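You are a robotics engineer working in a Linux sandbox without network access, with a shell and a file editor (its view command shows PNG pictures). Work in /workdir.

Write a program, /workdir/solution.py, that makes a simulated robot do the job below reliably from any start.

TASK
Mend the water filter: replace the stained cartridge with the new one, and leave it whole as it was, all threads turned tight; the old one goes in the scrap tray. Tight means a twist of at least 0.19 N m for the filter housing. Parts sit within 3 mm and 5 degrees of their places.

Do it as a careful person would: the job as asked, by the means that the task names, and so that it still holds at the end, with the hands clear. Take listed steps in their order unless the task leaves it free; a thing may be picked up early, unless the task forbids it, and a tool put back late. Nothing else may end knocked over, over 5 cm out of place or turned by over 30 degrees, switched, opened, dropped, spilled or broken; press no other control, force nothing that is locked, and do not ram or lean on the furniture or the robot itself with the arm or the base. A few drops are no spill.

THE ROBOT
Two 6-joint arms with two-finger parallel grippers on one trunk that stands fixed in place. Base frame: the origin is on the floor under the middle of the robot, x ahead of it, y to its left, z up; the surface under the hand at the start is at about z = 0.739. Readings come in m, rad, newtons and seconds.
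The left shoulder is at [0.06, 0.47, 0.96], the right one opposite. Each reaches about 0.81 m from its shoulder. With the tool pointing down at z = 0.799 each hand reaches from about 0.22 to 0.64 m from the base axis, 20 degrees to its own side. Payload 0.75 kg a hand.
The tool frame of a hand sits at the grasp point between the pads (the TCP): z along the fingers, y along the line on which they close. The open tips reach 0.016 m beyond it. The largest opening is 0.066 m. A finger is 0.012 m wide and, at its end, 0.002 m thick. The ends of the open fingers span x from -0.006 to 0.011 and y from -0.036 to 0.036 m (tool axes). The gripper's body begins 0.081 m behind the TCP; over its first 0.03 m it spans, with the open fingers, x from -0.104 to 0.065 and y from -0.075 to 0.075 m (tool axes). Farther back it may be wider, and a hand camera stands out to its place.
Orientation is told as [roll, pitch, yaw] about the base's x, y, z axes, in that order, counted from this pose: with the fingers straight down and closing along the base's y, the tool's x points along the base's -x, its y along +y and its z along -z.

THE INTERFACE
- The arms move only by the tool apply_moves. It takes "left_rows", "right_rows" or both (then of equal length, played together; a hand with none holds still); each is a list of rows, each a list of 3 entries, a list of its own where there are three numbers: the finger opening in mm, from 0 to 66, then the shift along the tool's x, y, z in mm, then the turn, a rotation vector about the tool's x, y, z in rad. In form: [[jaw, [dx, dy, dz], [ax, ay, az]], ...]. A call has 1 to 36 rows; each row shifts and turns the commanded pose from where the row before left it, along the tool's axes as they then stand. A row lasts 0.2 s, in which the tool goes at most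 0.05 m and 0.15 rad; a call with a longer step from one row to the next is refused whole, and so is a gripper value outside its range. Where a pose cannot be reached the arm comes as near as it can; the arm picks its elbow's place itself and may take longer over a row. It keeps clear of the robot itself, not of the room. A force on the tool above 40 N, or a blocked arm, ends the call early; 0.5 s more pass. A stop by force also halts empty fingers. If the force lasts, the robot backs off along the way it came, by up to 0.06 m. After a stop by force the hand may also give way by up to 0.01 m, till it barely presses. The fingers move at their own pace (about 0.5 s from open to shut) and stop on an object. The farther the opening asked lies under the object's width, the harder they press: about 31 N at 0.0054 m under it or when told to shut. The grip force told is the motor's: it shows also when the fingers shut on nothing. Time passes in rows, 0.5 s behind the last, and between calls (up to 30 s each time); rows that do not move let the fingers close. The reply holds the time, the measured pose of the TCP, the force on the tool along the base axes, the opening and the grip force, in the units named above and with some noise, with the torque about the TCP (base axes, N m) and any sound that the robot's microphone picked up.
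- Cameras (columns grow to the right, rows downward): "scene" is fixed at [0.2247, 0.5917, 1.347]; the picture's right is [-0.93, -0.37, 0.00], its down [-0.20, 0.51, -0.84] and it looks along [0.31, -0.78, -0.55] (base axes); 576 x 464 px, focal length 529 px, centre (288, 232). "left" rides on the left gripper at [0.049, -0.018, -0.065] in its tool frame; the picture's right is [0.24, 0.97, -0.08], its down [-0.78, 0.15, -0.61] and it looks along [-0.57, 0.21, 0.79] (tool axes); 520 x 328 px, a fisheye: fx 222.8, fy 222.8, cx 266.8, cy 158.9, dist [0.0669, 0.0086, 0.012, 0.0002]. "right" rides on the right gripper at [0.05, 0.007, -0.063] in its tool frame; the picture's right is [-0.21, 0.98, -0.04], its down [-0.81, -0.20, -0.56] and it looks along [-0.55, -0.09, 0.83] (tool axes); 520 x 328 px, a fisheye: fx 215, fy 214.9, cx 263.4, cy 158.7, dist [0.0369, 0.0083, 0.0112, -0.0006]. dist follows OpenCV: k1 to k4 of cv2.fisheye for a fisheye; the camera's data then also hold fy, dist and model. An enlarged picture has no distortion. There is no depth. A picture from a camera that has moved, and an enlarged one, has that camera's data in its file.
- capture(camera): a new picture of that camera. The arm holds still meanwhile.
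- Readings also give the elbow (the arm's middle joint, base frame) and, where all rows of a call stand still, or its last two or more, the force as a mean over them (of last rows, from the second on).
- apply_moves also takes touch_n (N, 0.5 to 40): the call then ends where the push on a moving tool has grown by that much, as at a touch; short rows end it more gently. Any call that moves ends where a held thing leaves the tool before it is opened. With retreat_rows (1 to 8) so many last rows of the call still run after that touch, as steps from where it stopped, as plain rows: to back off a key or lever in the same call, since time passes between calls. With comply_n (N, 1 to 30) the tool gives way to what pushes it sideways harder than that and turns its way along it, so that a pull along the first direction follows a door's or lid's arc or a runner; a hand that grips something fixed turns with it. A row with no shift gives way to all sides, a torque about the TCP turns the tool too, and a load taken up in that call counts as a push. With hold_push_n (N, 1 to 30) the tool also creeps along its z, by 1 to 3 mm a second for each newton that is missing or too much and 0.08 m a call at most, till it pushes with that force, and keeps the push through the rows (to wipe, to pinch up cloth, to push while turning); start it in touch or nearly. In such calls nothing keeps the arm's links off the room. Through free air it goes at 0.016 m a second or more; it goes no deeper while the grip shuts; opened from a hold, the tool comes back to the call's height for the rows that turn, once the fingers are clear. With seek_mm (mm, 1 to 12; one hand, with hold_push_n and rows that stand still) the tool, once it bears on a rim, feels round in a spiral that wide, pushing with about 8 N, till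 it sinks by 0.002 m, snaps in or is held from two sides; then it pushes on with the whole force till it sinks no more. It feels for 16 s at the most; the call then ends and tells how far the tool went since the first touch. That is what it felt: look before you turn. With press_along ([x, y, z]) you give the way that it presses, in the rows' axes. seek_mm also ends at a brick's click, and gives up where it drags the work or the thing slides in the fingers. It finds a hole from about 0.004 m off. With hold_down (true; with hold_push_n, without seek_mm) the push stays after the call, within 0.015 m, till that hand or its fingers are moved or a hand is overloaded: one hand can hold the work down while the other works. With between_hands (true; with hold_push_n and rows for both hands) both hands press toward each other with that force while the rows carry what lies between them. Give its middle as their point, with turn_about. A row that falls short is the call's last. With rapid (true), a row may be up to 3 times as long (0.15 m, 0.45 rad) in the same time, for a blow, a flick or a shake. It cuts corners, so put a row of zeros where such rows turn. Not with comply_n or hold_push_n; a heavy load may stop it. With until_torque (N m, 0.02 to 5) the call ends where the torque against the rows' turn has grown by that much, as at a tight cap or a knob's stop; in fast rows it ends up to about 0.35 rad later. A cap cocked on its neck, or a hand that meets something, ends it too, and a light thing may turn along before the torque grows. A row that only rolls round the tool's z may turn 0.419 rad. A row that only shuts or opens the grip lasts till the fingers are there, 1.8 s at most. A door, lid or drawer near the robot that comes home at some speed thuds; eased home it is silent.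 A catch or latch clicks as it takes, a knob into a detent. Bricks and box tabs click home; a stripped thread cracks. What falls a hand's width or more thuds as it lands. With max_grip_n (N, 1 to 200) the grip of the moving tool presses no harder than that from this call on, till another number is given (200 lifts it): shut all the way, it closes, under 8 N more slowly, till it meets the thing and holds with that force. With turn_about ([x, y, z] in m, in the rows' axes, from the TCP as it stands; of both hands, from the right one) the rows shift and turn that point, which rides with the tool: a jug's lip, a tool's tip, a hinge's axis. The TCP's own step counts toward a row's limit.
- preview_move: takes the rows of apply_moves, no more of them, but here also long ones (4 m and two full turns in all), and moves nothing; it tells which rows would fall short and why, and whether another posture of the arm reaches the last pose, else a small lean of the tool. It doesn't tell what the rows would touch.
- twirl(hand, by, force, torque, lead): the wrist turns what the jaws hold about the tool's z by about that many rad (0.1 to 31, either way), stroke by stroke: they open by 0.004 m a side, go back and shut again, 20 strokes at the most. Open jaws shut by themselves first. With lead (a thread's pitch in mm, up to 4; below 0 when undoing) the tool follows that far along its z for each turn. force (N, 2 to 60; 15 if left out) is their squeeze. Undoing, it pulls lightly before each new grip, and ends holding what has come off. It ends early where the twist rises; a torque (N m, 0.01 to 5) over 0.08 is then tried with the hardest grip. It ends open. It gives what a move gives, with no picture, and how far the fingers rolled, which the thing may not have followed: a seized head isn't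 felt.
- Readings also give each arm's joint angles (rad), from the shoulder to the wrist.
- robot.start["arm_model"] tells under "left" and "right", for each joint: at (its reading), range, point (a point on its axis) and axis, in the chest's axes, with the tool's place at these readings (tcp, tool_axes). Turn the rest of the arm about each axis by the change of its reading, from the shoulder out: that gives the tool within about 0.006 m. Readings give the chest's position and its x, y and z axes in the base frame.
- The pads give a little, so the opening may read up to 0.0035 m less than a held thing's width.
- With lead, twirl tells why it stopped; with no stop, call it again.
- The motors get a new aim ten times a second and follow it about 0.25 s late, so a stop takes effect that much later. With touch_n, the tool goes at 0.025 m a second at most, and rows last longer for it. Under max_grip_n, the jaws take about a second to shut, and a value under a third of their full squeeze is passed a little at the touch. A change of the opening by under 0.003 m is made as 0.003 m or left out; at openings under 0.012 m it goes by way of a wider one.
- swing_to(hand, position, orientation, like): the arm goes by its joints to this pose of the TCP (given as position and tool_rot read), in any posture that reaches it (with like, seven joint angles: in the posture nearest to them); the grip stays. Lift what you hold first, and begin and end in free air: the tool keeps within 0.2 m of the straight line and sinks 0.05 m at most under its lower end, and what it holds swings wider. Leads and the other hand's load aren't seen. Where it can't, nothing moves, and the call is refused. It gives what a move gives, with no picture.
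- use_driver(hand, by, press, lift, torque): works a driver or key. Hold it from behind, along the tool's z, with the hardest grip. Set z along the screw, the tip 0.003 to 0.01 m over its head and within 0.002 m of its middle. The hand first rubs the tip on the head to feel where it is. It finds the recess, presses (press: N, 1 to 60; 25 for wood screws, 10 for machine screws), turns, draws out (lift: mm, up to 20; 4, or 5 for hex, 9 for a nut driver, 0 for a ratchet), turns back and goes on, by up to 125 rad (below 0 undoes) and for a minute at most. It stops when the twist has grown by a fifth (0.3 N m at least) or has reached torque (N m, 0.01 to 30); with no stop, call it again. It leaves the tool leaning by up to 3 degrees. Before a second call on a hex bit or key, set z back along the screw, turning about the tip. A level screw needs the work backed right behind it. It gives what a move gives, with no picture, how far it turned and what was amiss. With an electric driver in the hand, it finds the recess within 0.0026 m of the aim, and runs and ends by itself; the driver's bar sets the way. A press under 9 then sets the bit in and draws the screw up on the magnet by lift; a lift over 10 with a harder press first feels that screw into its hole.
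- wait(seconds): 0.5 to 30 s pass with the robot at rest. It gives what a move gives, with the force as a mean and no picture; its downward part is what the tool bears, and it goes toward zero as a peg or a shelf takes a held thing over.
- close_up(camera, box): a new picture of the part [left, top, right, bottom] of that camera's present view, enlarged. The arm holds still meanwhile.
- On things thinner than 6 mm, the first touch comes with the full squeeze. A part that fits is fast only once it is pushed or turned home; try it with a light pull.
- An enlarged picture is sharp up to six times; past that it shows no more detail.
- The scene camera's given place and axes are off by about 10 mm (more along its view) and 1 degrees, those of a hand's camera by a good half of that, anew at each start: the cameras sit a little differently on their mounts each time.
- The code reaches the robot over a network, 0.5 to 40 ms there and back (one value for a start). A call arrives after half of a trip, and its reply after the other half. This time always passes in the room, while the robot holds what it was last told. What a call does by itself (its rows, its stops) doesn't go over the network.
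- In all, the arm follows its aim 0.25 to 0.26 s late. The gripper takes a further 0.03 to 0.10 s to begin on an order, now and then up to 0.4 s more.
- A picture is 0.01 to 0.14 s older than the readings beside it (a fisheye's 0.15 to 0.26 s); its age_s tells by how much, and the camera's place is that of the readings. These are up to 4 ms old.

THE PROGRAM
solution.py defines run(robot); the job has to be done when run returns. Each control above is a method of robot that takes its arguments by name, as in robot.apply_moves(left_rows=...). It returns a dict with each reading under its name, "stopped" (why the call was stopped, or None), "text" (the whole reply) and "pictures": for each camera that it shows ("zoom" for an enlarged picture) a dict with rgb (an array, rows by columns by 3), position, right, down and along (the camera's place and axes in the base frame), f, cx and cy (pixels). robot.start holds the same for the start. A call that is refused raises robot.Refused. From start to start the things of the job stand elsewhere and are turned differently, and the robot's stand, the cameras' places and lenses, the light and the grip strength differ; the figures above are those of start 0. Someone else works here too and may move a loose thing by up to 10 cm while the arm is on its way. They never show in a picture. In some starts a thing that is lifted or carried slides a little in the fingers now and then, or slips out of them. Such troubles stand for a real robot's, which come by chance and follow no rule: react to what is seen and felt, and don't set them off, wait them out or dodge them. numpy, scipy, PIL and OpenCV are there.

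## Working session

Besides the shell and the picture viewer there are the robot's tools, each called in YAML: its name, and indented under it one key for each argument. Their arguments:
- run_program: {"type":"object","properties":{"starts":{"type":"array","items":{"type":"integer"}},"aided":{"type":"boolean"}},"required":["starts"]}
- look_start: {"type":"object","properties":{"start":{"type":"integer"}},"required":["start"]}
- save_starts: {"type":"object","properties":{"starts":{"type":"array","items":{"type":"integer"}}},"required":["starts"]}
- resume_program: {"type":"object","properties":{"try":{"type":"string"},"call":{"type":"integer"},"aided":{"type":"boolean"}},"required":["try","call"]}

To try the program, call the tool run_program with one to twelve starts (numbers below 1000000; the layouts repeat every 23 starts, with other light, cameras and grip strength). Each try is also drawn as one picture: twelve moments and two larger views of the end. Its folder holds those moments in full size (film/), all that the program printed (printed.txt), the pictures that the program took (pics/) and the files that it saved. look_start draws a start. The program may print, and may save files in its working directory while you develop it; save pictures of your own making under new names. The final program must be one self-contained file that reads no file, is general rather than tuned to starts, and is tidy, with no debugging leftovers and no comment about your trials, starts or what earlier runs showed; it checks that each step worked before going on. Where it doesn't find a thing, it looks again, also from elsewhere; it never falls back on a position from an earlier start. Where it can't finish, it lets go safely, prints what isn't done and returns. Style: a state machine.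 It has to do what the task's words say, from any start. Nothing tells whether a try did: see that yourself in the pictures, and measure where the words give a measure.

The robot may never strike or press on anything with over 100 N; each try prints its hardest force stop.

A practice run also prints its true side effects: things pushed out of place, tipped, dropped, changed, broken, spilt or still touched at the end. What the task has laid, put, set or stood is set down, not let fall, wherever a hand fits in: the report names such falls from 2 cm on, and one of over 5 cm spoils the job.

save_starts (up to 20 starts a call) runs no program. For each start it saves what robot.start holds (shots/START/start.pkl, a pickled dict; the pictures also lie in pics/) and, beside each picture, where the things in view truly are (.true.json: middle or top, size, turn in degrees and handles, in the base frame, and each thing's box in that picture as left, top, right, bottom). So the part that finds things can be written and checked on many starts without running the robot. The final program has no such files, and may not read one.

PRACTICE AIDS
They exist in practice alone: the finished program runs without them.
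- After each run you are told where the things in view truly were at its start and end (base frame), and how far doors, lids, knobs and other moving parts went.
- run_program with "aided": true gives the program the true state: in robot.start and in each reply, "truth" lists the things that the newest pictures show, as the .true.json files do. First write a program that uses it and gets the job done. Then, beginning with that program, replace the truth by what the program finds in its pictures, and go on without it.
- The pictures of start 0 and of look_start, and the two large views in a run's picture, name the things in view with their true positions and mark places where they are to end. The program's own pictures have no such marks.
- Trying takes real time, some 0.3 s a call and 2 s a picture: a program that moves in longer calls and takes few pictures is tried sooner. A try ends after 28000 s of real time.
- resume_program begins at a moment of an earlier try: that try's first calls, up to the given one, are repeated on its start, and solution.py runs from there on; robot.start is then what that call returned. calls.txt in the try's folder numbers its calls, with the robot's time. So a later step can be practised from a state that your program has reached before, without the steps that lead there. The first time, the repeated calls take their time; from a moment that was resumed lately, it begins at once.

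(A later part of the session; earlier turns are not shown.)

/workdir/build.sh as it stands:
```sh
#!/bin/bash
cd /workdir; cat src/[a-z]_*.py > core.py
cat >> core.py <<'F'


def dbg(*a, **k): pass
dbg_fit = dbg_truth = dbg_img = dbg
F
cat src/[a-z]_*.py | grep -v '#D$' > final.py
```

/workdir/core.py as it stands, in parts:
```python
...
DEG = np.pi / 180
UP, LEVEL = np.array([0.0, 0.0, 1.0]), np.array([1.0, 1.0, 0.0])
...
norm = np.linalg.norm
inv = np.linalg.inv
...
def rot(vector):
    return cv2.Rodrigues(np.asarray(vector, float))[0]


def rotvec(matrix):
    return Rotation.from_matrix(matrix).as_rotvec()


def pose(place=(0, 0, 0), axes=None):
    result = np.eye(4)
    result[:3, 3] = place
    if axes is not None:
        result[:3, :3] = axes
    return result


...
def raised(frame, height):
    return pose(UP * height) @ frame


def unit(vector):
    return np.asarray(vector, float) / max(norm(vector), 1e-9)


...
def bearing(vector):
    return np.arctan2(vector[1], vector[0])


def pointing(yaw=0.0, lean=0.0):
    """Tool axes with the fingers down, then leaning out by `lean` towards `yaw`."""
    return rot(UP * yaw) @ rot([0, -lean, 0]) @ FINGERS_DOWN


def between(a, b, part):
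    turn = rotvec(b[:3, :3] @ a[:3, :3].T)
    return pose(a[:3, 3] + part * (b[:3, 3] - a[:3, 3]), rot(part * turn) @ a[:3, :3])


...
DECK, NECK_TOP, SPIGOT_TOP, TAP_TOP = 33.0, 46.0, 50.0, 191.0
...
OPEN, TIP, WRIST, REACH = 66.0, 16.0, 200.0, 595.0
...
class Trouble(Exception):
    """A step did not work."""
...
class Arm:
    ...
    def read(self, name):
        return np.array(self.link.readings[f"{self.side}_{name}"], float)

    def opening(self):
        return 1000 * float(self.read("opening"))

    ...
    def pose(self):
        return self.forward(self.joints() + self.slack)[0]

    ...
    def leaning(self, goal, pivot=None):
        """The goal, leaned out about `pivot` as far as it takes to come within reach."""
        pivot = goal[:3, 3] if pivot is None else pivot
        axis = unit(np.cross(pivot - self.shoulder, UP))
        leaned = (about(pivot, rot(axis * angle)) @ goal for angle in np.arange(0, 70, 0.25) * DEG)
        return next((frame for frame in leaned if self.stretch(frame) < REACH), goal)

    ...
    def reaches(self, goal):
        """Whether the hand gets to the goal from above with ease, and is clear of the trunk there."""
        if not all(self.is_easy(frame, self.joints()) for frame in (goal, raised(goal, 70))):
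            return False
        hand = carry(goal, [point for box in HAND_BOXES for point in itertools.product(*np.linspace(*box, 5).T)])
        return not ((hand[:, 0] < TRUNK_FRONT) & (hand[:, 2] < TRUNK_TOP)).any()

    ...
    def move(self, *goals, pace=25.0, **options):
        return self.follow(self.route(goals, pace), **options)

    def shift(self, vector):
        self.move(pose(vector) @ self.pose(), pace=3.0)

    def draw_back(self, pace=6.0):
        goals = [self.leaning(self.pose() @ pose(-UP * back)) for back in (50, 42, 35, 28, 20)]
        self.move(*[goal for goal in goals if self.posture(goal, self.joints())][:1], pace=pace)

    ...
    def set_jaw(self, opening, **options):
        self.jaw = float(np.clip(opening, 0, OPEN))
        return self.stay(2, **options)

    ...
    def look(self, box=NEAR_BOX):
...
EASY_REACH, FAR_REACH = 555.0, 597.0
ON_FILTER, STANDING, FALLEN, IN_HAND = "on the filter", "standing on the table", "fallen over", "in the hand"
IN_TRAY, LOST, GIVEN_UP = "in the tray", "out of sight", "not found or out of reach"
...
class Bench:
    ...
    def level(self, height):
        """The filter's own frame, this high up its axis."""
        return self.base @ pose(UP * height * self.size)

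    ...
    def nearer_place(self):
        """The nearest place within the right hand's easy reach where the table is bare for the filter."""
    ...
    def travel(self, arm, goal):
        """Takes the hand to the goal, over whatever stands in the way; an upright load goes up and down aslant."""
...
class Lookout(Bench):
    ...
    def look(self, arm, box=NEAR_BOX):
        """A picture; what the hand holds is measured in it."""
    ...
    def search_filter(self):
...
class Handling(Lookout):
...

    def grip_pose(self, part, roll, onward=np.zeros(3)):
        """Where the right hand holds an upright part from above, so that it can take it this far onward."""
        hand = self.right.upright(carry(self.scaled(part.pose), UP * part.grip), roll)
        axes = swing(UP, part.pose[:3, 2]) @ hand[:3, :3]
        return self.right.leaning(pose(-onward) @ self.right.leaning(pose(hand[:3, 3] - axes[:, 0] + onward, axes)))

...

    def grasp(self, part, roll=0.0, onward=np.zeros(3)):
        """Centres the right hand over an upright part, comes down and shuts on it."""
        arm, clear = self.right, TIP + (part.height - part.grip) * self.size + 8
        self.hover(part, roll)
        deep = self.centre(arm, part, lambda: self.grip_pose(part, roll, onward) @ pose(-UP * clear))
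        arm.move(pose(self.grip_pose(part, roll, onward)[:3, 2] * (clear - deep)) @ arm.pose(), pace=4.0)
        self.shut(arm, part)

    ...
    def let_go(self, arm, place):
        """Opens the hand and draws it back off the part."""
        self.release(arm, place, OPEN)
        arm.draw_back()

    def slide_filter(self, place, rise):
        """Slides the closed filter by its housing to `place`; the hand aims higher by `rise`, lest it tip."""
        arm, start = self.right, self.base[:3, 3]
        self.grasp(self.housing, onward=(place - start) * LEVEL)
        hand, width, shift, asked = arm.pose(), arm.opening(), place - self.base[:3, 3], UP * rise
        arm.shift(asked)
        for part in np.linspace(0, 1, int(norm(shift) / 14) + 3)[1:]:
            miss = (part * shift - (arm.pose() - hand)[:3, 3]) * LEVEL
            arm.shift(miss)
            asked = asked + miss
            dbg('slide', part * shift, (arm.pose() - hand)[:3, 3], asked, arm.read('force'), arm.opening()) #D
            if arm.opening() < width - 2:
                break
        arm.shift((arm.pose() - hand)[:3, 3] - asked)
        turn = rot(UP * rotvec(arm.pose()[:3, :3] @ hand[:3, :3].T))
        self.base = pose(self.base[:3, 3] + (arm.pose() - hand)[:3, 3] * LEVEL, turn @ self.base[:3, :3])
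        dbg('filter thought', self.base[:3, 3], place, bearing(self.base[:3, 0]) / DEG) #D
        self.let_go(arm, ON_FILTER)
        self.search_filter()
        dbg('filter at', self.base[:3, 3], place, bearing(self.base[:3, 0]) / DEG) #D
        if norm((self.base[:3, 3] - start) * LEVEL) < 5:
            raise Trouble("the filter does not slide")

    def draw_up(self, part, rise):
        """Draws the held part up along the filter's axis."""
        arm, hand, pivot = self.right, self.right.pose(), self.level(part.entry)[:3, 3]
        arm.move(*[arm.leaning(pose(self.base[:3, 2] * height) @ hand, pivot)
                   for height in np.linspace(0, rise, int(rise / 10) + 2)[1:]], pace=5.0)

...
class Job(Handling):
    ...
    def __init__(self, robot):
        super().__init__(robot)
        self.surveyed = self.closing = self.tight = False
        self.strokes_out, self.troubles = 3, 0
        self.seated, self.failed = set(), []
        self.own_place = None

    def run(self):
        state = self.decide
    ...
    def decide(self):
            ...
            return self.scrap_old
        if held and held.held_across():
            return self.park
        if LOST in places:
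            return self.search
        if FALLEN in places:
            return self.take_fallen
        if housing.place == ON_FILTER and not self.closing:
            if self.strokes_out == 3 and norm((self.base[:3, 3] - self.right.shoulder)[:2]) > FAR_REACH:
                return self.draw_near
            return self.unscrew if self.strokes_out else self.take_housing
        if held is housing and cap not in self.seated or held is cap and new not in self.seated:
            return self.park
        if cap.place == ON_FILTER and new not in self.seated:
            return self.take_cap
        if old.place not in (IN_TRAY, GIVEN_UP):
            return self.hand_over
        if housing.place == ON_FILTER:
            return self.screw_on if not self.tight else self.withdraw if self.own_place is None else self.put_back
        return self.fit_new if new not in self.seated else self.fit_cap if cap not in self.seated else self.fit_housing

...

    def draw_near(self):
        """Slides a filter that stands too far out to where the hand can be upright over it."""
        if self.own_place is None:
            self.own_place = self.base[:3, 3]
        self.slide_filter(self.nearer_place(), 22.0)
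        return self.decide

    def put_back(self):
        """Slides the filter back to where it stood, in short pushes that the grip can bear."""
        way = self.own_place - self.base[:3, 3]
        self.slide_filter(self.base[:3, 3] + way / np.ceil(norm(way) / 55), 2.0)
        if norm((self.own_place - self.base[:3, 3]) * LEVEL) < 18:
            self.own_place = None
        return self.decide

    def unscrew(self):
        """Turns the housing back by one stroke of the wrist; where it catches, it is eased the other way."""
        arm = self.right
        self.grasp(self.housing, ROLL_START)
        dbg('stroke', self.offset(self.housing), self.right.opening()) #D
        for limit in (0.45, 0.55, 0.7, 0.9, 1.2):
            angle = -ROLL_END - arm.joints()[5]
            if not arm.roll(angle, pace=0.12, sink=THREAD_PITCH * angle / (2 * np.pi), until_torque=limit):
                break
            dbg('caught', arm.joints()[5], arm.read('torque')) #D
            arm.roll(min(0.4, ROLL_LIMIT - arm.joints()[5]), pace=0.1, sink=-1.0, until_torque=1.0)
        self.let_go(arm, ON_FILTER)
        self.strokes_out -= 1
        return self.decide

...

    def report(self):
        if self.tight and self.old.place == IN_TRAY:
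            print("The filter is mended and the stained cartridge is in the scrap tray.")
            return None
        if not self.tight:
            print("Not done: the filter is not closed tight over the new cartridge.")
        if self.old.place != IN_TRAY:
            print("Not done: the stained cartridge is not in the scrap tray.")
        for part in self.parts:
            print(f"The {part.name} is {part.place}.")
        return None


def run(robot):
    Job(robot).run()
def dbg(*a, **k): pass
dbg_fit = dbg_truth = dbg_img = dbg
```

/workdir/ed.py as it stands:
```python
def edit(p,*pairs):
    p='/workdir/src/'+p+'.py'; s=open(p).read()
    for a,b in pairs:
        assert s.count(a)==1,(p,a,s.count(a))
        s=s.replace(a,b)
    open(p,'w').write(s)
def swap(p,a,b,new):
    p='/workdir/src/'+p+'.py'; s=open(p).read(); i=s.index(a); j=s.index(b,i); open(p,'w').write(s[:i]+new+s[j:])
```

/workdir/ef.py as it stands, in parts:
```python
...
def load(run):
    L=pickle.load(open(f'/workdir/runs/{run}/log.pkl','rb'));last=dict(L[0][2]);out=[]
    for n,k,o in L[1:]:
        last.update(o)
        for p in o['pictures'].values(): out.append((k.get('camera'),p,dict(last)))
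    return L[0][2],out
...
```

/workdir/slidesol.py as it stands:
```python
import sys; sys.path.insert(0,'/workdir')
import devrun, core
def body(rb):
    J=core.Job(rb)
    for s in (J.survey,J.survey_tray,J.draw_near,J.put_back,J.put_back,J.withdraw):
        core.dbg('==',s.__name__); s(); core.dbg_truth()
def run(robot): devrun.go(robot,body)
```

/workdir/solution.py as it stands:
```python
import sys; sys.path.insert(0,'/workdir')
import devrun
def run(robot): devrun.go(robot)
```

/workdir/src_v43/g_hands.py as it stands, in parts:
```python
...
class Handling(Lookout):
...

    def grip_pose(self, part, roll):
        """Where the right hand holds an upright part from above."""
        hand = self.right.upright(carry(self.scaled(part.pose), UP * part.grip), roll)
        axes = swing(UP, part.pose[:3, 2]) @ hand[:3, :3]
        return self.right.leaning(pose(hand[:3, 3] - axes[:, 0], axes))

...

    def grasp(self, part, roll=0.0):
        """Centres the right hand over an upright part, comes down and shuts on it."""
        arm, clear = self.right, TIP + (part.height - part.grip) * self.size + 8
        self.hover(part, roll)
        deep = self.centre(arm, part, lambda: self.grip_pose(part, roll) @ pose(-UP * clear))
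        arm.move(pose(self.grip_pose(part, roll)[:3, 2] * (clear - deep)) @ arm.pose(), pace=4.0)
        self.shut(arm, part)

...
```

```bash
cd /workdir && for s in 12 35; do sed -n '/== tighten/,$p' runs/051_start$s/dbg.txt | grep "==\|true filter h\|true water\|twists\|seated" | cut -c1-200; done; sed -n '/== tighten/,$p' runs/051_start58/dbg.txt | grep -v "pic \|true new\|true cent" | cut -c1-170 | head -70; grep "^stroke" runs/051_start58/dbg.txt | head -3; python - <<'F'
import pickle
for s in (12,35,58):
    log=pickle.load(open(f'/workdir/runs/051_start{s}/log.pkl','rb'))
    print(s,max(l[2].get('right_grip_force',0) for l in log))
F
```

```text
== tighten 622.4
1.5/5.9 3.0/4.8 4.5/9.2 6.0/10.0 7.5/11.7 9.0/12.3 10.5/7.7 twists [0.19 0.21 0.25 0.27 0.24 0.28 0.3  0.34 0.34 0.36 0.35 0.4 ] [-1.7 -3.5 14.5]
seated [-0.87  0.69 -0.03] 0.37
   true filter housing [0.361, -0.002, 0.849] 37.0 0 [0.779, 0.918]
== put_back 658.2
   true filter housing [0.396, 0.013, 0.849] 45.0 0 [0.779, 0.918]
   true water filter [0.411, 0.075, 0.845] -96.0 0 [0.743, 0.947]
== put_back 684.0
   true filter housing [0.433, 0.038, 0.848] 48.0 0 [0.779, 0.918]
   true water filter [0.442, 0.101, 0.845] -90.0 0 [0.743, 0.947]
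== withdraw 720.0
== report 723.8
== tighten 623.8
1.5/0.5 2.9/0.2 4.3/7.7 twists [0.11 0.17 0.17 0.2  0.28 0.26 0.31 0.3  0.3  0.33 0.36 0.38 0.38] [-0.5 -3.   1.1]
seated [-0.94  0.81 -0.19] 0.3733333333333333
   true filter housing [0.368, -0.007, 0.849] 39.0 0 [0.779, 0.918]
== put_back 655.5
   true filter housing [0.397, 0.015, 0.849] 45.0 0 [0.779, 0.918]
   true water filter [0.414, 0.076, 0.845] -98.0 0 [0.743, 0.947]
== put_back 679.9
   true filter housing [0.433, 0.039, 0.848] 46.0 0 [0.779, 0.918]
   true water filter [0.445, 0.102, 0.845] -92.0 0 [0.743, 0.947]
== withdraw 710.7
== report 713.9
== tighten 618.2
  grasp miss [  1.44  -2.2  -34.89] [ 0.04 -0.49  0.5 ]
  grasp miss [ 0.73 -1.05  7.65] [ 0.53  0.62 -0.22]
  grasp miss [-0.16 -0.33  0.07] [0.03 0.27 0.28]
1.5/1.4 3.0/4.2 4.5/4.4 5.9/8.8 7.5/5.3 9.0/7.0 10.7/7.2 twists [0.15 0.21 0.23 0.23 0.33 0.26 0.29 0.31 0.36 0.39 0.35] [-3.6 -6.7  4.4]
seated [-1.01  0.83 -0.05] 0.36666666666666664
   true filter housing [0.368, -0.008, 0.849] 39.0 0 [0.779, 0.918]

== put_back 654.6
  grasp miss [ -5.17  -0.65 -30.52] [0.24 5.65 0.29]
  grasp miss [1.29 1.7  3.16] [ 0.06 -0.08 -0.55]
  grasp miss [-0.85 -1.34 -3.1 ] [ 0.46 -0.35  0.02]
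  grasp miss [-0.11  0.84  0.01] [-0.34  0.23  0.23]
slide [ 8.41  6.24 -0.01] [ 0.67  1.1  -0.27] [8.51 6.24 2.  ] [-13.4 -19.7   3.1] 61.5
slide [16.83 12.48 -0.03] [19.6  10.93 -0.5 ] [24.67 17.63  2.  ] [-13.4 -20.5   3.4] 60.900000000000006
slide [25.24 18.72 -0.04] [25.67 19.15 -0.14] [30.3  25.41  2.  ] [-13.7 -21.9   3. ] 60.900000000000006
slide [33.65 24.96 -0.06] [32.06 26.41  0.14] [38.28 31.22  2.  ] [ -9.9 -15.1   4.4] 60.900000000000006
filter thought [397.39  22.84 745.58] [398.63  21.02 745.52] -101.14881169473948
filter at [393.95  21.22 746.89] [398.63  21.02 745.52] -96.08781966266056
   true filter housing [0.399, 0.016, 0.849] 45.0 0 [0.779, 0.918]
   true water filter [0.415, 0.077, 0.845] -97.0 0 [0.743, 0.947]

== put_back 688.9
  grasp miss [-18.5    0.72 -32.31] [-0.38  6.5  -0.67]
  grasp miss [0.61 0.15 1.89] [-0.08 -0.65  0.04]
slide [ 7.41  5.18 -0.02] [ 0.62  0.98 -0.24] [7.52 5.08 2.  ] [-12.  -17.9   2.6] 60.900000000000006
slide [14.83 10.36 -0.04] [12.41 10.69 -1.09] [21.73 14.46  2.  ] [-12.8 -19.3   3.1] 60.900000000000006
slide [22.24 15.54 -0.05] [23.56 14.48 -1.32] [31.56 19.31  2.  ] [-13.4 -19.7   2.2] 61.1
slide [29.66 20.73 -0.07] [33.49 23.63 -0.9 ] [37.66 25.56  2.  ] [-7.2 -9.5 -0.9] 54.699999999999996
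filter thought [428.47  42.03 745.92] [432.24  44.6  745.83] -96.56772502882387
filter at [415.9   28.12 747.38] [432.24  44.6  745.83] -90.07330701589123
   true filter housing [0.42, 0.023, 0.849] 50.0 0 [0.779, 0.918]
   true water filter [0.431, 0.086, 0.845] -91.0 0 [0.743, 0.947]

== put_back 714.4
  grasp miss [-16.62  -0.72 -29.41] [ 0.09  2.03 -0.84]
  grasp miss [-0.78  0.93  0.56] [-0.02 -0.5  -0.31]
  grasp miss [-0.23  0.08 -0.35] [-0.03 -0.18  0.13]
slide [ 5.04  6.   -0.02] [ 1.55  0.87 -0.24] [5.14 6.   2.  ] [-13.3 -18.8   2.9] 61.9
slide [10.08 12.   -0.03] [19.84  4.86 -0.21] [13.66 17.13  2.  ] [-12.3 -20.6   2.5] 61.800000000000004
slide [15.12 18.   -0.05] [30.62  8.28 -0.32] [ 8.94 30.27  2.  ] [ -6.4 -19.4   1.7] 60.900000000000006
filter thought [448.06  34.45 745.88] [432.24  44.6  745.83] -91.50002356676818
filter at [442.09  29.47 747.25] [432.24  44.6  745.83] -79.74679214265724
   true filter housing [0.446, 0.024, 0.849] 61.0 0 [0.779, 0.918]
   true water filter [0.445, 0.088, 0.845] -81.0 0 [0.743, 0.947]

== put_back 744.0
  grasp miss [-16.63   2.41 -32.08] [ 0.19 -2.74 -0.9 ]
  grasp miss [ 1.76 -0.85  9.3 ] [0.38 0.38 0.12]
  grasp miss [-0.4  -0.68 -1.45] [ 0.06  0.1  -0.07]
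slide [-3.5   5.42 -0.2 ] [ 0.09  0.14 -0.02] [-3.5   5.42  2.  ] [ -6.6 -10.6  -0.6] 60.8
slide [-7.01 10.84 -0.41] [ 1.27  1.15 -0.49] [-10.6   16.12   2.  ] [-10.8 -19.5   3.5] 60.8
slide [-10.51  16.26  -0.61] [ 6.99  3.11 -0.19] [-22.38  31.24   2.  ] [ -7.8 -22.4   2.7] 60.8
filter thought [450.28  29.98 746.44] [432.24  44.6  745.83] -80.61734172870905
filter at [448.17  30.05 747.58] [432.24  44.6  745.83] -77.35957141342247
   true filter housing [0.452, 0.024, 0.849] 62.0 0 [0.779, 0.918]
   true water filter [0.448, 0.087, 0.845] -78.0 0 [0.743, 0.947]

== put_back 775.5
  grasp miss [-17.38   0.18 -30.95] [ 0.34 -4.23 -0.8 ]
  grasp miss [0.39 0.64 2.13] [ 0.25 -0.02 -0.3 ]
slide [-5.7   5.51 -0.1 ] [-0.1   0.02 -0.01] [-5.7   5.51  2.  ] [-3.3 -6.8 -2. ] 60.8
slide [-11.4   11.01  -0.2 ] [ 0.07  0.47 -0.3 ] [-17.   16.5   2. ] [ -4.2 -12.6  -0.3] 60.900000000000006
slide [-17.11  16.52  -0.3 ] [ 0.23  1.42 -0.44] [-34.17  32.54   2.  ] [ -2.3 -16.1  -0.1] 60.900000000000006
filter thought [449.71  28.79 746.13] [432.24  44.6  745.83] -78.35958344447398
filter at [448.57  29.67 747.79] [432.24  44.6  745.83] -77.41612664697013
Trouble the filter does not slide
   true filter housing [0.452, 0.024, 0.848] 61.0 0 [0.779, 0.918]

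== recover 803.2
stroke [-1.08  0.2   0.72] 61.9
stroke [-0.97  0.22  3.37] 61.800000000000004
stroke [-1.36  0.16  6.08] 61.800000000000004
12 33.7
35 33.8
58 33.9
```

```bash
cd /workdir && python - <<'F'
from ed import *
swap('g_hands','    def slide_filter(','    def draw_up(','''    def slide_filter(self, place, rise):
        """Slides the closed filter by its housing to `place`; the hand aims higher by `rise`, lest it tip.

        Each step makes up for what the soft arm lags. At the end that strain is taken back.
        """
        arm, start = self.right, self.base[:3, 3]
        self.grasp(self.housing, onward=(place - start) * LEVEL)
        hand, width, shift = arm.pose(), arm.opening(), place - self.base[:3, 3]
        aim = raised(hand, rise)
        arm.move(aim, pace=3.0)
        for part in np.linspace(0, 1, int(norm(shift) / 12) + 3)[1:]:
            here = arm.pose()
            goal = shoved(here, here, pose(part * shift) @ hand)
            arm.move(goal, pace=3.0)
            aim = aim @ inv(here) @ goal
            dbg('slide', part * shift, (arm.pose() - hand)[:3, 3], rotvec((arm.pose() @ inv(hand))[:3, :3]) / DEG, arm.read('force'), arm.read('torque')[2], arm.opening()) #D
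            if arm.opening() < width - 2:
                break
        arm.move(arm.pose() @ inv(aim) @ arm.pose(), pace=3.0)
        self.base = shoved(self.base, hand, arm.pose())
        dbg('filter thought', self.base[:3, 3], place, bearing(self.base[:3, 0]) / DEG) #D
        self.let_go(arm, ON_FILTER)
        self.search_filter()
        dbg('filter at', self.base[:3, 3], place, bearing(self.base[:3, 0]) / DEG) #D
        if norm((self.base[:3, 3] - start) * LEVEL) < 5:
            raise Trouble("the filter does not slide")

''')
edit('d_arm',('''    def shift(self, vector):
        self.move(pose(vector) @ self.pose(), pace=3.0)

''',''))
edit('a_geom',('''def between(a, b, part):''','''def shoved(frame, a, b):
    """The frame, shifted and turned in the level as far as it is from pose a to pose b."""
    turn = rotvec(b[:3, :3] @ a[:3, :3].T)
    return pose(frame[:3, 3] + (b - a)[:3, 3] * LEVEL, rot(UP * turn) @ frame[:3, :3])


def between(a, b, part):'''))
swap('h_job','    def put_back(','    def unscrew(','''    def way_back(self):
        return np.zeros(3) if self.own_place is None else (self.own_place - self.base[:3, 3]) * LEVEL

    def put_back(self):
        """Slides the filter towards where it stood, by a short push that the grip can bear."""
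        self.pushes_left -= 1
        self.slide_filter(self.base[:3, 3] + self.way_back() / np.ceil(norm(self.way_back()) / 55), 2.0)
        return self.decide

''')
edit('h_job',('''            return self.screw_on if not self.tight else self.withdraw if self.own_place is None else self.put_back
''','''            aside = self.pushes_left and norm(self.way_back()) > 25
            return self.screw_on if not self.tight else self.put_back if aside else self.withdraw
'''),
('''        self.own_place = None

    def run''','''        self.own_place, self.pushes_left = None, 4

    def run'''))
swap('h_job','    def report(','def run(robot)','''    def report(self):
        faults = {"the filter is not closed tight over the new cartridge": not self.tight,
                  "the stained cartridge is not in the scrap tray": self.old.place != IN_TRAY,
                  "the filter is not back in its place": norm(self.way_back()) > 40}
        for fault in filter(faults.get, faults):
            print(f"Not done: {fault}.")
        if any(faults.values()):
            print(*(f"The {part.name} is {part.place}." for part in self.parts), sep="\\n")
        else:
            print("The filter is mended and the stained cartridge is in the scrap tray.")


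''')
F
./build.sh; cp slidesol.py solution.py
```

```text
(no output)
```

run_program:
  starts: [12,35,58,81]
  aided: true

```text
start 12: the program ran to its end; ended at 157 s after 119 calls; force stops 0; side effects: none; picture: runs/052_start12/film.png
truly, at the start (base frame, m): new cartridge middle [0.424, -0.122, 0.801], turned -37.0 degrees; filter housing middle [0.437, 0.039, 0.848], turned -97.0 degrees; stained cartridge middle [0.437, 0.039, 0.836], turned -97.0 degrees; scrap top [0.556, 0.314, 0.747], turned -95.0 degrees; water filter middle [0.454, 0.1, 0.845], turned -97.0 degrees; scrap tray middle [0.556, 0.314, 0.76], turned -95.0 degrees
truly, at the end (base frame, m): new cartridge middle [0.424, -0.122, 0.801], turned -37.0 degrees; filter housing middle [0.432, 0.039, 0.848], turned -91.0 degrees; stained cartridge middle [0.432, 0.039, 0.836], turned -91.0 degrees; scrap top [0.556, 0.314, 0.747], turned -95.0 degrees; water filter middle [0.441, 0.103, 0.845], turned -91.0 degrees; scrap tray middle [0.556, 0.314, 0.76], turned -95.0 degrees; caddy shelf middle [0.46, -0.454, 0.761], turned -101.0 degrees; sample bag middle [0.637, -0.415, 0.829]; top nut middle [0.417, 0.558, 0.752], turned -127.0 degrees

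start 35: the program ran to its end; ended at 163 s after 126 calls; force stops 0; side effects: none; picture: runs/052_start35/film.png
truly, at the start (base frame, m): new cartridge middle [0.424, -0.122, 0.801], turned -37.0 degrees; filter housing middle [0.437, 0.039, 0.848], turned -97.0 degrees; stained cartridge middle [0.437, 0.039, 0.836], turned -97.0 degrees; scrap top [0.556, 0.314, 0.747], turned -95.0 degrees; water filter middle [0.454, 0.1, 0.845], turned -97.0 degrees
truly, at the end (base frame, m): new cartridge middle [0.424, -0.122, 0.801], turned -37.0 degrees; filter housing middle [0.431, 0.04, 0.848], turned -91.0 degrees; stained cartridge middle [0.431, 0.04, 0.836], turned -91.0 degrees; scrap top [0.556, 0.314, 0.747], turned -95.0 degrees; water filter middle [0.441, 0.103, 0.845], turned -91.0 degrees; caddy shelf middle [0.46, -0.454, 0.761], turned -101.0 degrees; scrap tray middle [0.556, 0.314, 0.76], turned -95.0 degrees; sample bag middle [0.637, -0.415, 0.829]; top nut middle [0.417, 0.558, 0.752], turned -127.0 degrees

start 58: the program ran to its end; ended at 165 s after 123 calls; force stops 0; side effects: none; picture: runs/052_start58/film.png
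truly, at the start (base frame, m): new cartridge middle [0.424, -0.122, 0.801], turned -37.0 degrees; centring cap middle [0.437, 0.039, 0.897], turned -97.0 degrees; filter housing middle [0.437, 0.039, 0.848], turned -97.0 degrees; stained cartridge middle [0.437, 0.039, 0.836], turned -97.0 degrees; scrap top [0.555, 0.314, 0.747], turned -95.0 degrees; water filter middle [0.454, 0.101, 0.845], turned -97.0 degrees
truly, at the end (base frame, m): new cartridge middle [0.424, -0.122, 0.801], turned -37.0 degrees; centring cap middle [0.428, 0.026, 0.897], turned -84.0 degrees; filter housing middle [0.428, 0.027, 0.848], turned -84.0 degrees; stained cartridge middle [0.428, 0.027, 0.836], turned -84.0 degrees; scrap top [0.555, 0.314, 0.747], turned -95.0 degrees; water filter middle [0.431, 0.09, 0.845], turned -84.0 degrees; caddy shelf middle [0.461, -0.454, 0.761], turned -101.0 degrees; scrap tray middle [0.555, 0.314, 0.76], turned -95.0 degrees; sample bag middle [0.637, -0.415, 0.829]; top nut middle [0.417, 0.558, 0.752], turned -127.0 degrees

start 81: the program ran to its end; ended at 154 s after 114 calls; force stops 0; side effects: none; picture: runs/052_start81/film.png
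truly, at the start (base frame, m): new cartridge middle [0.424, -0.122, 0.801], turned -37.0 degrees; filter housing middle [0.437, 0.039, 0.848], turned -97.0 degrees; stained cartridge middle [0.437, 0.039, 0.836], turned -97.0 degrees; scrap top [0.555, 0.314, 0.747], turned -95.0 degrees; water filter middle [0.454, 0.101, 0.845], turned -97.0 degrees; scrap tray middle [0.555, 0.314, 0.76], turned -95.0 degrees
truly, at the end (base frame, m): new cartridge middle [0.424, -0.122, 0.801], turned -37.0 degrees; filter housing middle [0.412, 0.004, 0.849], turned -84.0 degrees; stained cartridge middle [0.412, 0.004, 0.836], turned -86.0 degrees; scrap top [0.555, 0.314, 0.747], turned -95.0 degrees; water filter middle [0.416, 0.068, 0.845], turned -86.0 degrees; caddy shelf middle [0.461, -0.454, 0.761], turned -101.0 degrees; scrap tray middle [0.555, 0.314, 0.76], turned -95.0 degrees; sample bag middle [0.637, -0.415, 0.829]; top nut middle [0.417, 0.558, 0.752], turned -127.0 degrees
```

```bash
cd /workdir && for s in 12 35 58 81; do sed -n '/== draw_near/,$p' runs/052_start$s/dbg.txt | cut -c1-160 | grep -v "File\|^    [a-z(]\|true stained\|true cen\|grasp miss\|true new" | head -60; done | awk 'NR<64 || !/^slide/'
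```

```text
== draw_near
slide [-7.99 -5.13  0.02] [-2.01 -3.99  0.63] [-0.66  0.51 -1.02] [15.9 21.2 -5.2] -0.26 61.1
slide [-15.97 -10.25   0.04] [-11.16 -14.8    0.27] [-0.98  0.74 -0.85] [14.7 18.  -6. ] -0.25 61.1
slide [-23.96 -15.38   0.06] [-18.34 -21.18   0.52] [-1.02  0.7  -0.82] [16.3 18.  -6. ] -0.29 61.1
slide [-31.95 -20.51   0.08] [-25.95 -24.47   0.96] [-1.13  0.15 -0.22] [14.9 15.2 -6.9] -0.27 61.1
slide [-39.93 -25.63   0.1 ] [-35.16 -29.26   0.88] [-1.37  0.06 -0.44] [16.1 14.6 -7.7] -0.23 61.1
slide [-47.92 -30.76   0.12] [-46.   -33.45   1.51] [-1.66  0.06 -0.23] [15.1 12.  -8.2] -0.28 61.1
slide [-55.91 -35.89   0.14] [-54.79 -37.73   1.39] [-1.51  0.08 -0.02] [13.8 11.1 -8. ] -0.23 61.1
slide [-63.89 -41.01   0.16] [-62.79 -41.31   1.55] [-1.43  0.02  0.06] [15.2 10.6 -8.8] -0.3 61.1
slide [-71.88 -46.14   0.18] [-72.22 -45.58   1.79] [-1.6   0.23 -0.34] [14.3 11.2 -8.5] -0.28 61.1
filter thought [365.36  -5.62 745.95] [361.91  -4.28 746.13] -97.57752721307749
filter at [365.08  -2.86 747.28] [361.91  -4.28 746.13] -100.43010843988944
   true filter housing [0.37, -0.007, 0.849] -98.0 0 [0.779, 0.918]
   true water filter [0.391, 0.054, 0.845] -102.0 0 [0.743, 0.947]
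== put_back
slide [6.4  4.81 0.35] [ 0.06  1.04 -0.05] [-1.23  0.74  0.07] [-12.2 -17.4   4. ] -0.13 61.800000000000004
slide [12.79  9.62  0.7 ] [18.85  3.69 -0.33] [-1.69  0.69  0.26] [-12.  -20.7   3.4] 0.16 61.1
slide [19.19 14.42  1.05] [22.73 10.22 -0.12] [-1.9   0.7   0.21] [-13.7 -22.1   5. ] 0.27 61.1
slide [25.59 19.23  1.4 ] [28.04 19.96 -0.1 ] [-2.1   0.62  0.15] [-11.5 -22.7   3.3] 0.23 61.1
slide [31.99 24.04  1.75] [31.77 24.59 -0.17] [-2.01  0.55  0.01] [-12.8 -21.2   3.4] 0.3 61.1
filter thought [398.46  20.03 745.53] [398.87  20.48 747.28] -100.52236161333191
filter at [394.2   17.08 747.08] [398.87  20.48 747.28] -92.80260109784734
   true filter housing [0.399, 0.013, 0.849] -91.0 0 [0.779, 0.918]
   true water filter [0.412, 0.075, 0.845] -94.0 0 [0.743, 0.947]
== put_back
slide [7.27 5.83 0.2 ] [2.54 0.91 0.18] [-1.22  0.8   0.71] [-12.7 -19.6   3.4] 0.2 61.1
slide [14.54 11.66  0.41] [15.79 10.25  1.02] [-1.51  0.66  0.86] [-13.8 -22.6   3.4] 0.52 61.1
slide [21.82 17.49  0.61] [22.04 18.42 -0.16] [-1.49  0.4   0.58] [-13.  -19.9   2.7] 0.49 61.1
slide [29.09 23.32  0.81] [26.71 25.88 -0.43] [-1.16  0.54 -0.53] [-12.7 -19.    2.1] 0.35 61.1
slide [36.36 29.15  1.01] [34.12 29.5   0.56] [-1.36  0.88  0.7 ] [-12.1 -16.6   3.4] 0.48 60.699999999999996
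filter thought [429.93  42.86 746.07] [432.67  43.82 747.08] -92.20757827075208
filter at [426.73  44.19 746.69] [432.67  43.82 747.08] -89.26701974509807
   true filter housing [0.432, 0.039, 0.848] -91.0 0 [0.779, 0.918]
   true water filter [0.441, 0.103, 0.845] -91.0 0 [0.743, 0.947]
== withdraw
== draw_near
slide [-8.03 -5.25 -0.01] [-2.61 -4.1   0.72] [-0.71  0.53 -0.73] [15.3 19.9 -5.6] -0.25 61.199999999999996
slide [-16.07 -10.49  -0.01] [-11.18 -14.36   0.23] [-0.87  0.53 -1.08] [15.7 19.2 -5.9] -0.34 61.199999999999996
slide [-24.1  -15.74  -0.02] [-18.35 -20.66   0.18] [-0.88  0.53 -1.05] [17.2 17.5 -6.2] -0.32 61.199999999999996
slide [-32.13 -20.99  -0.02] [-26.96 -24.88   0.64] [-0.94  0.21 -0.11] [13.4 12.4 -8.6] -0.29 61.199999999999996
slide [-40.16 -26.23  -0.03] [-35.79 -29.68   0.83] [-1.41  0.07  0.03] [15.8 13.1 -8.1] -0.27 61.199999999999996
slide [-48.2  -31.48  -0.03] [-46.41 -35.11   1.15] [-1.39  0.07 -0.55] [14.1 11.9 -6.6] -0.34 61.199999999999996
slide [-56.23 -36.73  -0.04] [-53.64 -37.09   1.5 ] [-1.56 -0.17 -0.03] [15.  12.4 -8.6] -0.29 61.199999999999996
slide [-64.26 -41.98  -0.04] [-64.87 -42.42   1.62] [-1.68 -0.21  0.07] [13.3 11.7 -9.4] -0.29 61.199999999999996
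slide [-72.3  -47.22  -0.05] [-73.78 -47.51   1.58] [-1.66  0.05 -0.19] [13.9 11.5 -9.3] -0.31 61.199999999999996
filter thought [363.81  -5.59 746.96] [361.12  -4.   746.91] -97.68352670474096
filter at [364.82  -2.77 748.32] [361.12  -4.   746.91] -101.2766617706442
   true filter housing [0.368, -0.008, 0.849] -97.0 0 [0.779, 0.918]
   true water filter [0.391, 0.052, 0.845] -102.0 0 [0.743, 0.947]
== put_back
slide [6.6  4.95 0.33] [0.36 0.67 0.03] [-1.44  0.95 -0.07] [-11.6 -16.3   2.9] -0.08 61.5
slide [13.21  9.9   0.65] [14.12  8.51 -0.02] [-1.81  1.03  0.64] [-13.7 -21.4   3.7] 0.03 61.5
slide [19.81 14.85  0.98] [22.39 11.1  -0.17] [-1.65  1.06  0.31] [-12.1 -22.2   4.1] 0.29 60.900000000000006
slide [26.42 19.8   1.3 ] [28.43 20.18  0.34] [-2.02  1.02  0.3 ] [-12.8 -21.8   2.2] 0.29 60.900000000000006
slide [33.02 24.75  1.63] [35.17 25.65 -0.3 ] [-1.72  0.66  0.07] [ -7.3 -15.1   0.8] 0.32 60.900000000000006
filter thought [400.33  21.29 746.69] [398.37  20.78 748.32] -101.54268012141462
filter at [396.95  19.57 748.  ] [398.37  20.78 748.32] -93.28739210581871
   true filter housing [0.401, 0.014, 0.849] -91.0 0 [0.779, 0.918]
   true water filter [0.415, 0.077, 0.845] -94.0 0 [0.743, 0.947]
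== put_back
slide [6.81 5.35 0.28] [ 1.55  0.92 -0.11] [-0.99  0.86  0.42] [-13.8 -19.9   3.9] 0.19 60.900000000000006
slide [13.63 10.71  0.55] [17.13  8.93 -0.45] [-1.41  0.65  1.25] [-13.7 -21.8   4.3] 0.45 60.900000000000006
slide [20.44 16.06  0.83] [21.37 14.12 -0.4 ] [-1.92  0.54  0.84] [-14.7 -22.4   3.3] 0.54 61.199999999999996
filter thought [428.26  45.37 746.62] [431.91  44.33 748.  ] -93.86994303783075
filter at [426.27  45.27 747.57] [431.91  44.33 748.  ] -90.02449647322705
   true filter housing [0.431, 0.04, 0.848] -91.0 0 [0.779, 0.918]
   true water filter [0.441, 0.103, 0.845] -91.0 0 [0.743, 0.947]
== withdraw
== draw_near
filter thought [365.86  -5.18 746.77] [361.14  -3.77 746.56] -98.32634254283457
filter at [366.84  -1.19 748.4 ] [361.14  -3.77 746.56] -98.23412277952069
   true filter housing [0.371, -0.006, 0.849] -97.0 0 [0.779, 0.918]
   true water filter [0.39, 0.055, 0.845] -100.0 0 [0.743, 0.947]
== put_back
filter thought [398.78  25.15 746.1 ] [399.37  21.65 748.4 ] -98.9087221147327
filter at [395.18  21.81 747.75] [399.37  21.65 748.4 ] -91.86556532445779
   true filter housing [0.4, 0.017, 0.849] -92.0 0 [0.779, 0.918]
   true water filter [0.412, 0.08, 0.845] -93.0 0 [0.743, 0.947]
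== put_back
filter thought [437.7   47.1  746.48] [431.89  44.5  747.75] -92.72524685723864
filter at [424.25  31.49 748.04] [431.89  44.5  747.75] -83.12800363167462
   true filter housing [0.428, 0.027, 0.848] -84.0 0 [0.779, 0.918]
   true water filter [0.431, 0.09, 0.845] -84.0 0 [0.743, 0.947]
== withdraw
== draw_near
filter thought [365.09  -5.75 743.51] [361.03  -3.83 743.78] -98.57105135914196
filter at [369.86  -1.14 745.94] [361.03  -3.83 743.78] -98.56484397584437
   true filter housing [0.374, -0.007, 0.849] -98.0 0 [0.779, 0.918]
   true water filter [0.393, 0.054, 0.845] -100.0 0 [0.743, 0.947]
== put_back
filter thought [405.42  20.73 743.69] [400.99  21.91 745.94] -99.12064128750035
filter at [397.52  11.75 746.22] [400.99  21.91 745.94] -89.00345788937862
   true filter housing [0.402, 0.006, 0.849] -88.0 0 [0.779, 0.918]
   true water filter [0.411, 0.069, 0.845] -90.0 0 [0.743, 0.947]
== put_back
filter thought [421.25  25.74 743.95] [432.12  44.97 746.22] -89.52363297597694
filter at [408.01  10.42 746.16] [432.12  44.97 746.22] -84.92954379333608
   true filter housing [0.412, 0.004, 0.849] -84.0 0 [0.779, 0.918]
   true water filter [0.416, 0.068, 0.845] -86.0 0 [0.743, 0.947]
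== withdraw
```

```bash
cd /workdir && for s in 58 81; do sed -n '/== put_back/,$p' runs/052_start$s/dbg.txt | cut -c1-160 | grep "^slide\|grasp miss\|=="; done; ls runs/052_start81/film
```

```text
== put_back
  grasp miss [ -4.23  -0.3  -26.93] [-0.05  5.32 -0.67]
  grasp miss [-0.66  0.45  0.55] [ 0.35 -0.09 -0.14]
slide [6.37 4.83 0.46] [ 0.27  0.89 -0.06] [-1.4   1.   -0.12] [-11.3 -16.5   0.7] -0.1 61.6
slide [12.73  9.66  0.92] [17.72  5.31  0.03] [-1.48  1.08  0.74] [-12.3 -21.1   2.3] 0.21 60.900000000000006
slide [19.1  14.49  1.38] [22.74 13.41 -0.14] [-1.64  1.06  0.49] [-11.4 -21.1   1.6] 0.25 60.900000000000006
slide [25.46 19.32  1.84] [25.18 17.98  0.18] [-1.81  1.04  0.39] [-12.4 -21.4   2.3] 0.32 60.900000000000006
slide [31.83 24.15  2.3 ] [31.22 28.04 -0.22] [-1.46  0.88 -0.34] [ -9.6 -17.    0.4] 0.28 60.900000000000006
== put_back
  grasp miss [-18.06   0.69 -27.46] [-0.52  6.13 -0.7 ]
  grasp miss [-0.27 -0.49 -1.15] [-0.06 -0.38  0.08]
slide [7.09 4.89 0.25] [ 0.86  0.7  -0.12] [-0.84  0.7   0.21] [-11.3 -17.    1.2] 0.22 60.900000000000006
slide [14.19  9.79  0.51] [16.18  7.08 -0.56] [-1.69  0.75  1.28] [-14.6 -22.5   4.4] 0.35 61.199999999999996
slide [21.28 14.68  0.76] [25.88 12.96 -1.39] [-1.87  0.48 -0.43] [-11.7 -19.9   2. ] 0.32 61.5
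slide [28.38 19.58  1.02] [32.31 17.07 -1.34] [-1.59  0.29 -0.77] [-11.2 -21.    2.4] 0.22 61.400000000000006
slide [35.47 24.47  1.27] [41.18 27.01 -0.6 ] [-0.8  -0.06 -1.07] [-3.5 -8.5 -0.1] 0.08 55.1
== withdraw
== put_back
  grasp miss [ -4.88   1.55 -27.29] [ 0.29  5.63 -0.66]
  grasp miss [-2.06 -0.34 -1.32] [ 0.02 -0.55 -0.25]
  grasp miss [-0.07  0.29  0.26] [ 0.47 -0.02 -0.1 ]
slide [6.1  4.92 0.45] [ 0.6   0.89 -0.14] [-0.94  0.76  0.03] [-10.3 -15.2   2. ] -0.09 61.6
slide [12.21  9.84  0.9 ] [17.39  4.22 -0.94] [-1.63  1.42 -0.04] [-12.2 -20.3   3.2] 0.08 60.8
slide [18.31 14.77  1.35] [24.69 10.39 -1.46] [-1.91  1.41 -0.23] [-11.4 -22.4   3.4] 0.08 60.8
slide [24.42 19.69  1.8 ] [31.72 15.58 -2.16] [-2.1   1.34 -0.52] [ -9.  -20.1   1.7] 0.23 60.8
slide [30.52 24.61  2.25] [35.   23.69 -1.9 ] [-1.85  1.   -0.37] [ -7.6 -18.    1.1] 0.32 60.8
== put_back
  grasp miss [-16.04   0.21 -26.43] [-0.14  8.47 -0.58]
  grasp miss [-1.17 -0.69  1.7 ] [-0.12 -0.65 -0.33]
  grasp miss [-1.29  0.95 -1.98] [ 0.11 -0.12 -0.09]
  grasp miss [ 0.75 -0.34 -0.43] [-0.01 -0.    0.02]
slide [5.65 5.98 0.38] [ 0.57  1.15 -0.13] [-1.    0.95  0.48] [-12.6 -17.6   3.3] 0.2 61.6
slide [11.31 11.96  0.76] [18.12 10.15 -1.56] [-0.98  0.73 -1.29] [ -6.4 -10.5  -0.9] 0.0 59.8
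slide [16.96 17.95  1.14] [23.06 16.67 -1.02] [-0.7   0.37 -0.19] [ -4.4 -10.2   0.2] 0.1 54.699999999999996
== withdraw
00_0s.png
01_12s.png
02_28s.png
03_39s.png
04_51s.png
05_63s.png
06_80s.png
07_92s.png
08_105s.png
09_120s.png
10_144s.png
11_154s.png
```

```bash
cd /workdir && python - <<'F'
from ed import *
swap('g_hands','    def slide_filter(','    def draw_up(','''    def slide_filter(self, shift, rise=0.0):
        """Takes the filter along over the table, with the hand aiming higher by `rise` to ease its weight.

        Each step makes up for what the soft arm lags. At the end that strain is taken back.
        """
        arm, hand = self.right, self.right.pose()
        aim = raised(hand, rise)
        arm.move(aim, pace=3.0)
        for part in np.linspace(0, 1, int(norm(shift) / 12) + 3)[1:]:
            here = arm.pose()
            goal = shoved(here, here, pose(part * shift) @ hand)
            arm.move(goal, pace=3.0)
            aim = aim @ inv(here) @ goal
            dbg('slide', part * shift, (arm.pose() - hand)[:3, 3], rotvec((arm.pose() @ inv(hand))[:3, :3]) / DEG, arm.read('force'), arm.read('torque')[2], arm.opening()) #D
        arm.move(arm.pose() @ inv(aim) @ arm.pose(), pace=3.0)
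        self.base = shoved(self.base, hand, arm.pose())
        dbg('filter thought', self.base[:3, 3], bearing(self.base[:3, 0]) / DEG) #D

    def push_filter(self, shift):
        """Pushes the closed filter on, with the half-open fingers low against its housing."""
        arm, middle = self.right, self.level(DECK + 38)[:3, 3]
        ahead = unit(unit(shift) + unit((middle - arm.shoulder) * LEVEL))
        clear, touch = (pose(middle - back * ahead, pointing(bearing(ahead), 45 * DEG)) @ pose(-UP * TIP)
                        for back in (60, 26))
        if not arm.reaches(clear):
            raise Trouble("there is no room for the hand behind the filter")
        self.travel(arm, raised(clear, 25))
        arm.set_jaw(38)
        arm.move(clear, pace=5.0)
        arm.move(touch, pace=3.0)
        dbg_fit(arm.look(), 'touch', None, None) #D
        self.slide_filter(shift)
        dbg_fit(arm.look(), 'pushed', None, None) #D
        arm.draw_back()
        arm.set_jaw(OPEN)

''')
edit('g_hands',
('''    def grip_pose(self, part, roll, onward=np.zeros(3)):
        """Where the right hand holds an upright part from above, so that it can take it this far onward."""
''','''    def grip_pose(self, part, roll):
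        """Where the right hand holds an upright part from above."""
'''),
('''        return self.right.leaning(pose(-onward) @ self.right.leaning(pose(hand[:3, 3] - axes[:, 0] + onward, axes)))''',
'''        return self.right.leaning(pose(hand[:3, 3] - axes[:, 0], axes))'''),
('''    def grasp(self, part, roll=0.0, onward=np.zeros(3)):''','''    def grasp(self, part, roll=0.0):'''),
('''lambda: self.grip_pose(part, roll, onward) @ pose(-UP * clear))
        arm.move(pose(self.grip_pose(part, roll, onward)[:3, 2]''','''lambda: self.grip_pose(part, roll) @ pose(-UP * clear))
        arm.move(pose(self.grip_pose(part, roll)[:3, 2]'''))
swap('h_job','    def draw_near(','    def unscrew(','''    def draw_near(self):
        """Draws a filter that stands too far out, by its housing, to where the hand can be upright over it."""
        self.grasp(self.housing)
        if self.own_place is None:
            self.own_place = self.base[:3, 3]
        self.slides_left -= 1
        self.slide_filter(self.nearer_place() - self.base[:3, 3], rise=22.0)
        self.let_go(self.right, ON_FILTER)
        self.search_filter()
        dbg('filter at', self.base[:3, 3], bearing(self.base[:3, 0]) / DEG) #D
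        return self.decide

    def way_back(self):
        return np.zeros(3) if self.own_place is None else (self.own_place - self.base[:3, 3]) * LEVEL

    def put_back(self):
        """Pushes the filter back to where it stood, and sees where it got to."""
        self.slides_left -= 1
        self.push_filter(self.way_back())
        self.search_filter()
        dbg('filter at', self.base[:3, 3], self.own_place, bearing(self.base[:3, 0]) / DEG) #D
        return self.decide

''')
edit('h_job',('aside = self.pushes_left','aside = self.slides_left'),('self.own_place, self.pushes_left = None, 4','self.own_place, self.slides_left = None, 5'),
('''            if self.strokes_out == 3 and norm((self.base[:3, 3] - self.right.shoulder)[:2]) > FAR_REACH:
''','''            far = norm((self.base[:3, 3] - self.right.shoulder) * LEVEL) > FAR_REACH
            if far and self.strokes_out > 1 and self.slides_left > 2:
'''))
F
./build.sh; sed -i 's/J.put_back,J.put_back,/J.put_back,/' slidesol.py; cp slidesol.py solution.py
```

```text
(no output)
```

run_program:
  starts: [12,35,58,81]
  aided: true

```text
start 12: the program ran to its end; ended at 92 s after 73 calls; force stops 0; side effects: wf base was pushed out of place; picture: runs/053_start12/film.png
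truly, at the start (base frame, m): new cartridge middle [0.424, -0.122, 0.801], turned -37.0 degrees; filter housing middle [0.437, 0.039, 0.848], turned -97.0 degrees; stained cartridge middle [0.437, 0.039, 0.836], turned -97.0 degrees; scrap top [0.556, 0.314, 0.747], turned -95.0 degrees; water filter middle [0.454, 0.1, 0.845], turned -97.0 degrees; scrap tray middle [0.556, 0.314, 0.76], turned -95.0 degrees
truly, at the end (base frame, m): new cartridge middle [0.424, -0.122, 0.801], turned -37.0 degrees; filter housing middle [0.362, -0.002, 0.849], turned -97.0 degrees; stained cartridge middle [0.362, -0.002, 0.836], turned -100.0 degrees; scrap top [0.556, 0.314, 0.747], turned -95.0 degrees; water filter middle [0.381, 0.059, 0.845], turned -99.0 degrees; scrap tray middle [0.556, 0.314, 0.76], turned -95.0 degrees; top nut middle [0.417, 0.558, 0.752], turned -127.0 degrees
FAILED Trouble('there is no room for the hand behind the filter')

start 35: the program ran to its end; ended at 106 s after 81 calls; force stops 0; side effects: wf base was pushed out of place; picture: runs/053_start35/film.png
truly, at the start (base frame, m): new cartridge middle [0.424, -0.122, 0.801], turned -37.0 degrees; filter housing middle [0.437, 0.039, 0.848], turned -97.0 degrees; stained cartridge middle [0.437, 0.039, 0.836], turned -97.0 degrees; scrap top [0.556, 0.314, 0.747], turned -95.0 degrees; water filter middle [0.454, 0.1, 0.845], turned -97.0 degrees
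truly, at the end (base frame, m): new cartridge middle [0.424, -0.122, 0.801], turned -37.0 degrees; filter housing middle [0.364, -0.003, 0.849], turned -97.0 degrees; stained cartridge middle [0.364, -0.003, 0.836], turned -104.0 degrees; scrap top [0.556, 0.314, 0.747], turned -95.0 degrees; water filter middle [0.388, 0.056, 0.845], turned -104.0 degrees; scrap tray middle [0.556, 0.314, 0.76], turned -95.0 degrees; top nut middle [0.417, 0.558, 0.752], turned -127.0 degrees
FAILED Trouble('there is no room for the hand behind the filter')

start 58: the program ran to its end; ended at 104 s after 78 calls; force stops 0; side effects: wf base was pushed out of place; picture: runs/053_start58/film.png
truly, at the start (base frame, m): new cartridge middle [0.424, -0.122, 0.801], turned -37.0 degrees; centring cap middle [0.437, 0.039, 0.897], turned -97.0 degrees; filter housing middle [0.437, 0.039, 0.848], turned -97.0 degrees; stained cartridge middle [0.437, 0.039, 0.836], turned -97.0 degrees; scrap top [0.555, 0.314, 0.747], turned -95.0 degrees; water filter middle [0.454, 0.101, 0.845], turned -97.0 degrees
truly, at the end (base frame, m): new cartridge middle [0.424, -0.122, 0.801], turned -37.0 degrees; centring cap middle [0.366, -0.001, 0.897], turned -101.0 degrees; filter housing middle [0.365, -0.002, 0.849], turned -97.0 degrees; stained cartridge middle [0.365, -0.002, 0.836], turned -101.0 degrees; scrap top [0.555, 0.314, 0.747], turned -95.0 degrees; water filter middle [0.386, 0.059, 0.845], turned -101.0 degrees; scrap tray middle [0.555, 0.314, 0.76], turned -95.0 degrees; top nut middle [0.417, 0.558, 0.752], turned -127.0 degrees
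FAILED Trouble('there is no room for the hand behind the filter')

start 81: the program ran to its end; ended at 90 s after 69 calls; force stops 0; side effects: wf base was pushed out of place; picture: runs/053_start81/film.png
truly, at the start (base frame, m): new cartridge middle [0.424, -0.122, 0.801], turned -37.0 degrees; filter housing middle [0.437, 0.039, 0.848], turned -97.0 degrees; stained cartridge middle [0.437, 0.039, 0.836], turned -97.0 degrees; scrap top [0.555, 0.314, 0.747], turned -95.0 degrees; water filter middle [0.454, 0.101, 0.845], turned -97.0 degrees; scrap tray middle [0.555, 0.314, 0.76], turned -95.0 degrees
truly, at the end (base frame, m): new cartridge middle [0.424, -0.122, 0.801], turned -37.0 degrees; centring cap middle [0.373, -0.008, 0.897], turned -102.0 degrees; filter housing middle [0.372, -0.009, 0.849], turned -98.0 degrees; stained cartridge middle [0.372, -0.008, 0.836], turned -103.0 degrees; scrap top [0.555, 0.314, 0.747], turned -95.0 degrees; water filter middle [0.394, 0.052, 0.845], turned -102.0 degrees; scrap tray middle [0.555, 0.314, 0.76], turned -95.0 degrees; top nut middle [0.417, 0.558, 0.752], turned -127.0 degrees
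FAILED Trouble('there is no room for the hand behind the filter')
```

```bash
cd /workdir && for s in 12 35 58 81; do sed -n '/== put_back/,$p' runs/053_start$s/dbg.txt | cut -c1-160 | grep -v "File\|^    [a-z(]\|true stained\|true cen\|grasp miss\|true new" | head -60; done | awk 'NR<34 || !/^slide/'; grep "touch\|pushed" runs/053_start12/dbg.txt
```

```text
== put_back
Traceback (most recent call last):
core.Trouble: there is no room for the hand behind the filter

== put_back
Traceback (most recent call last):
core.Trouble: there is no room for the hand behind the filter

== put_back
Traceback (most recent call last):
core.Trouble: there is no room for the hand behind the filter

== put_back
Traceback (most recent call last):
core.Trouble: there is no room for the hand behind the filter
```

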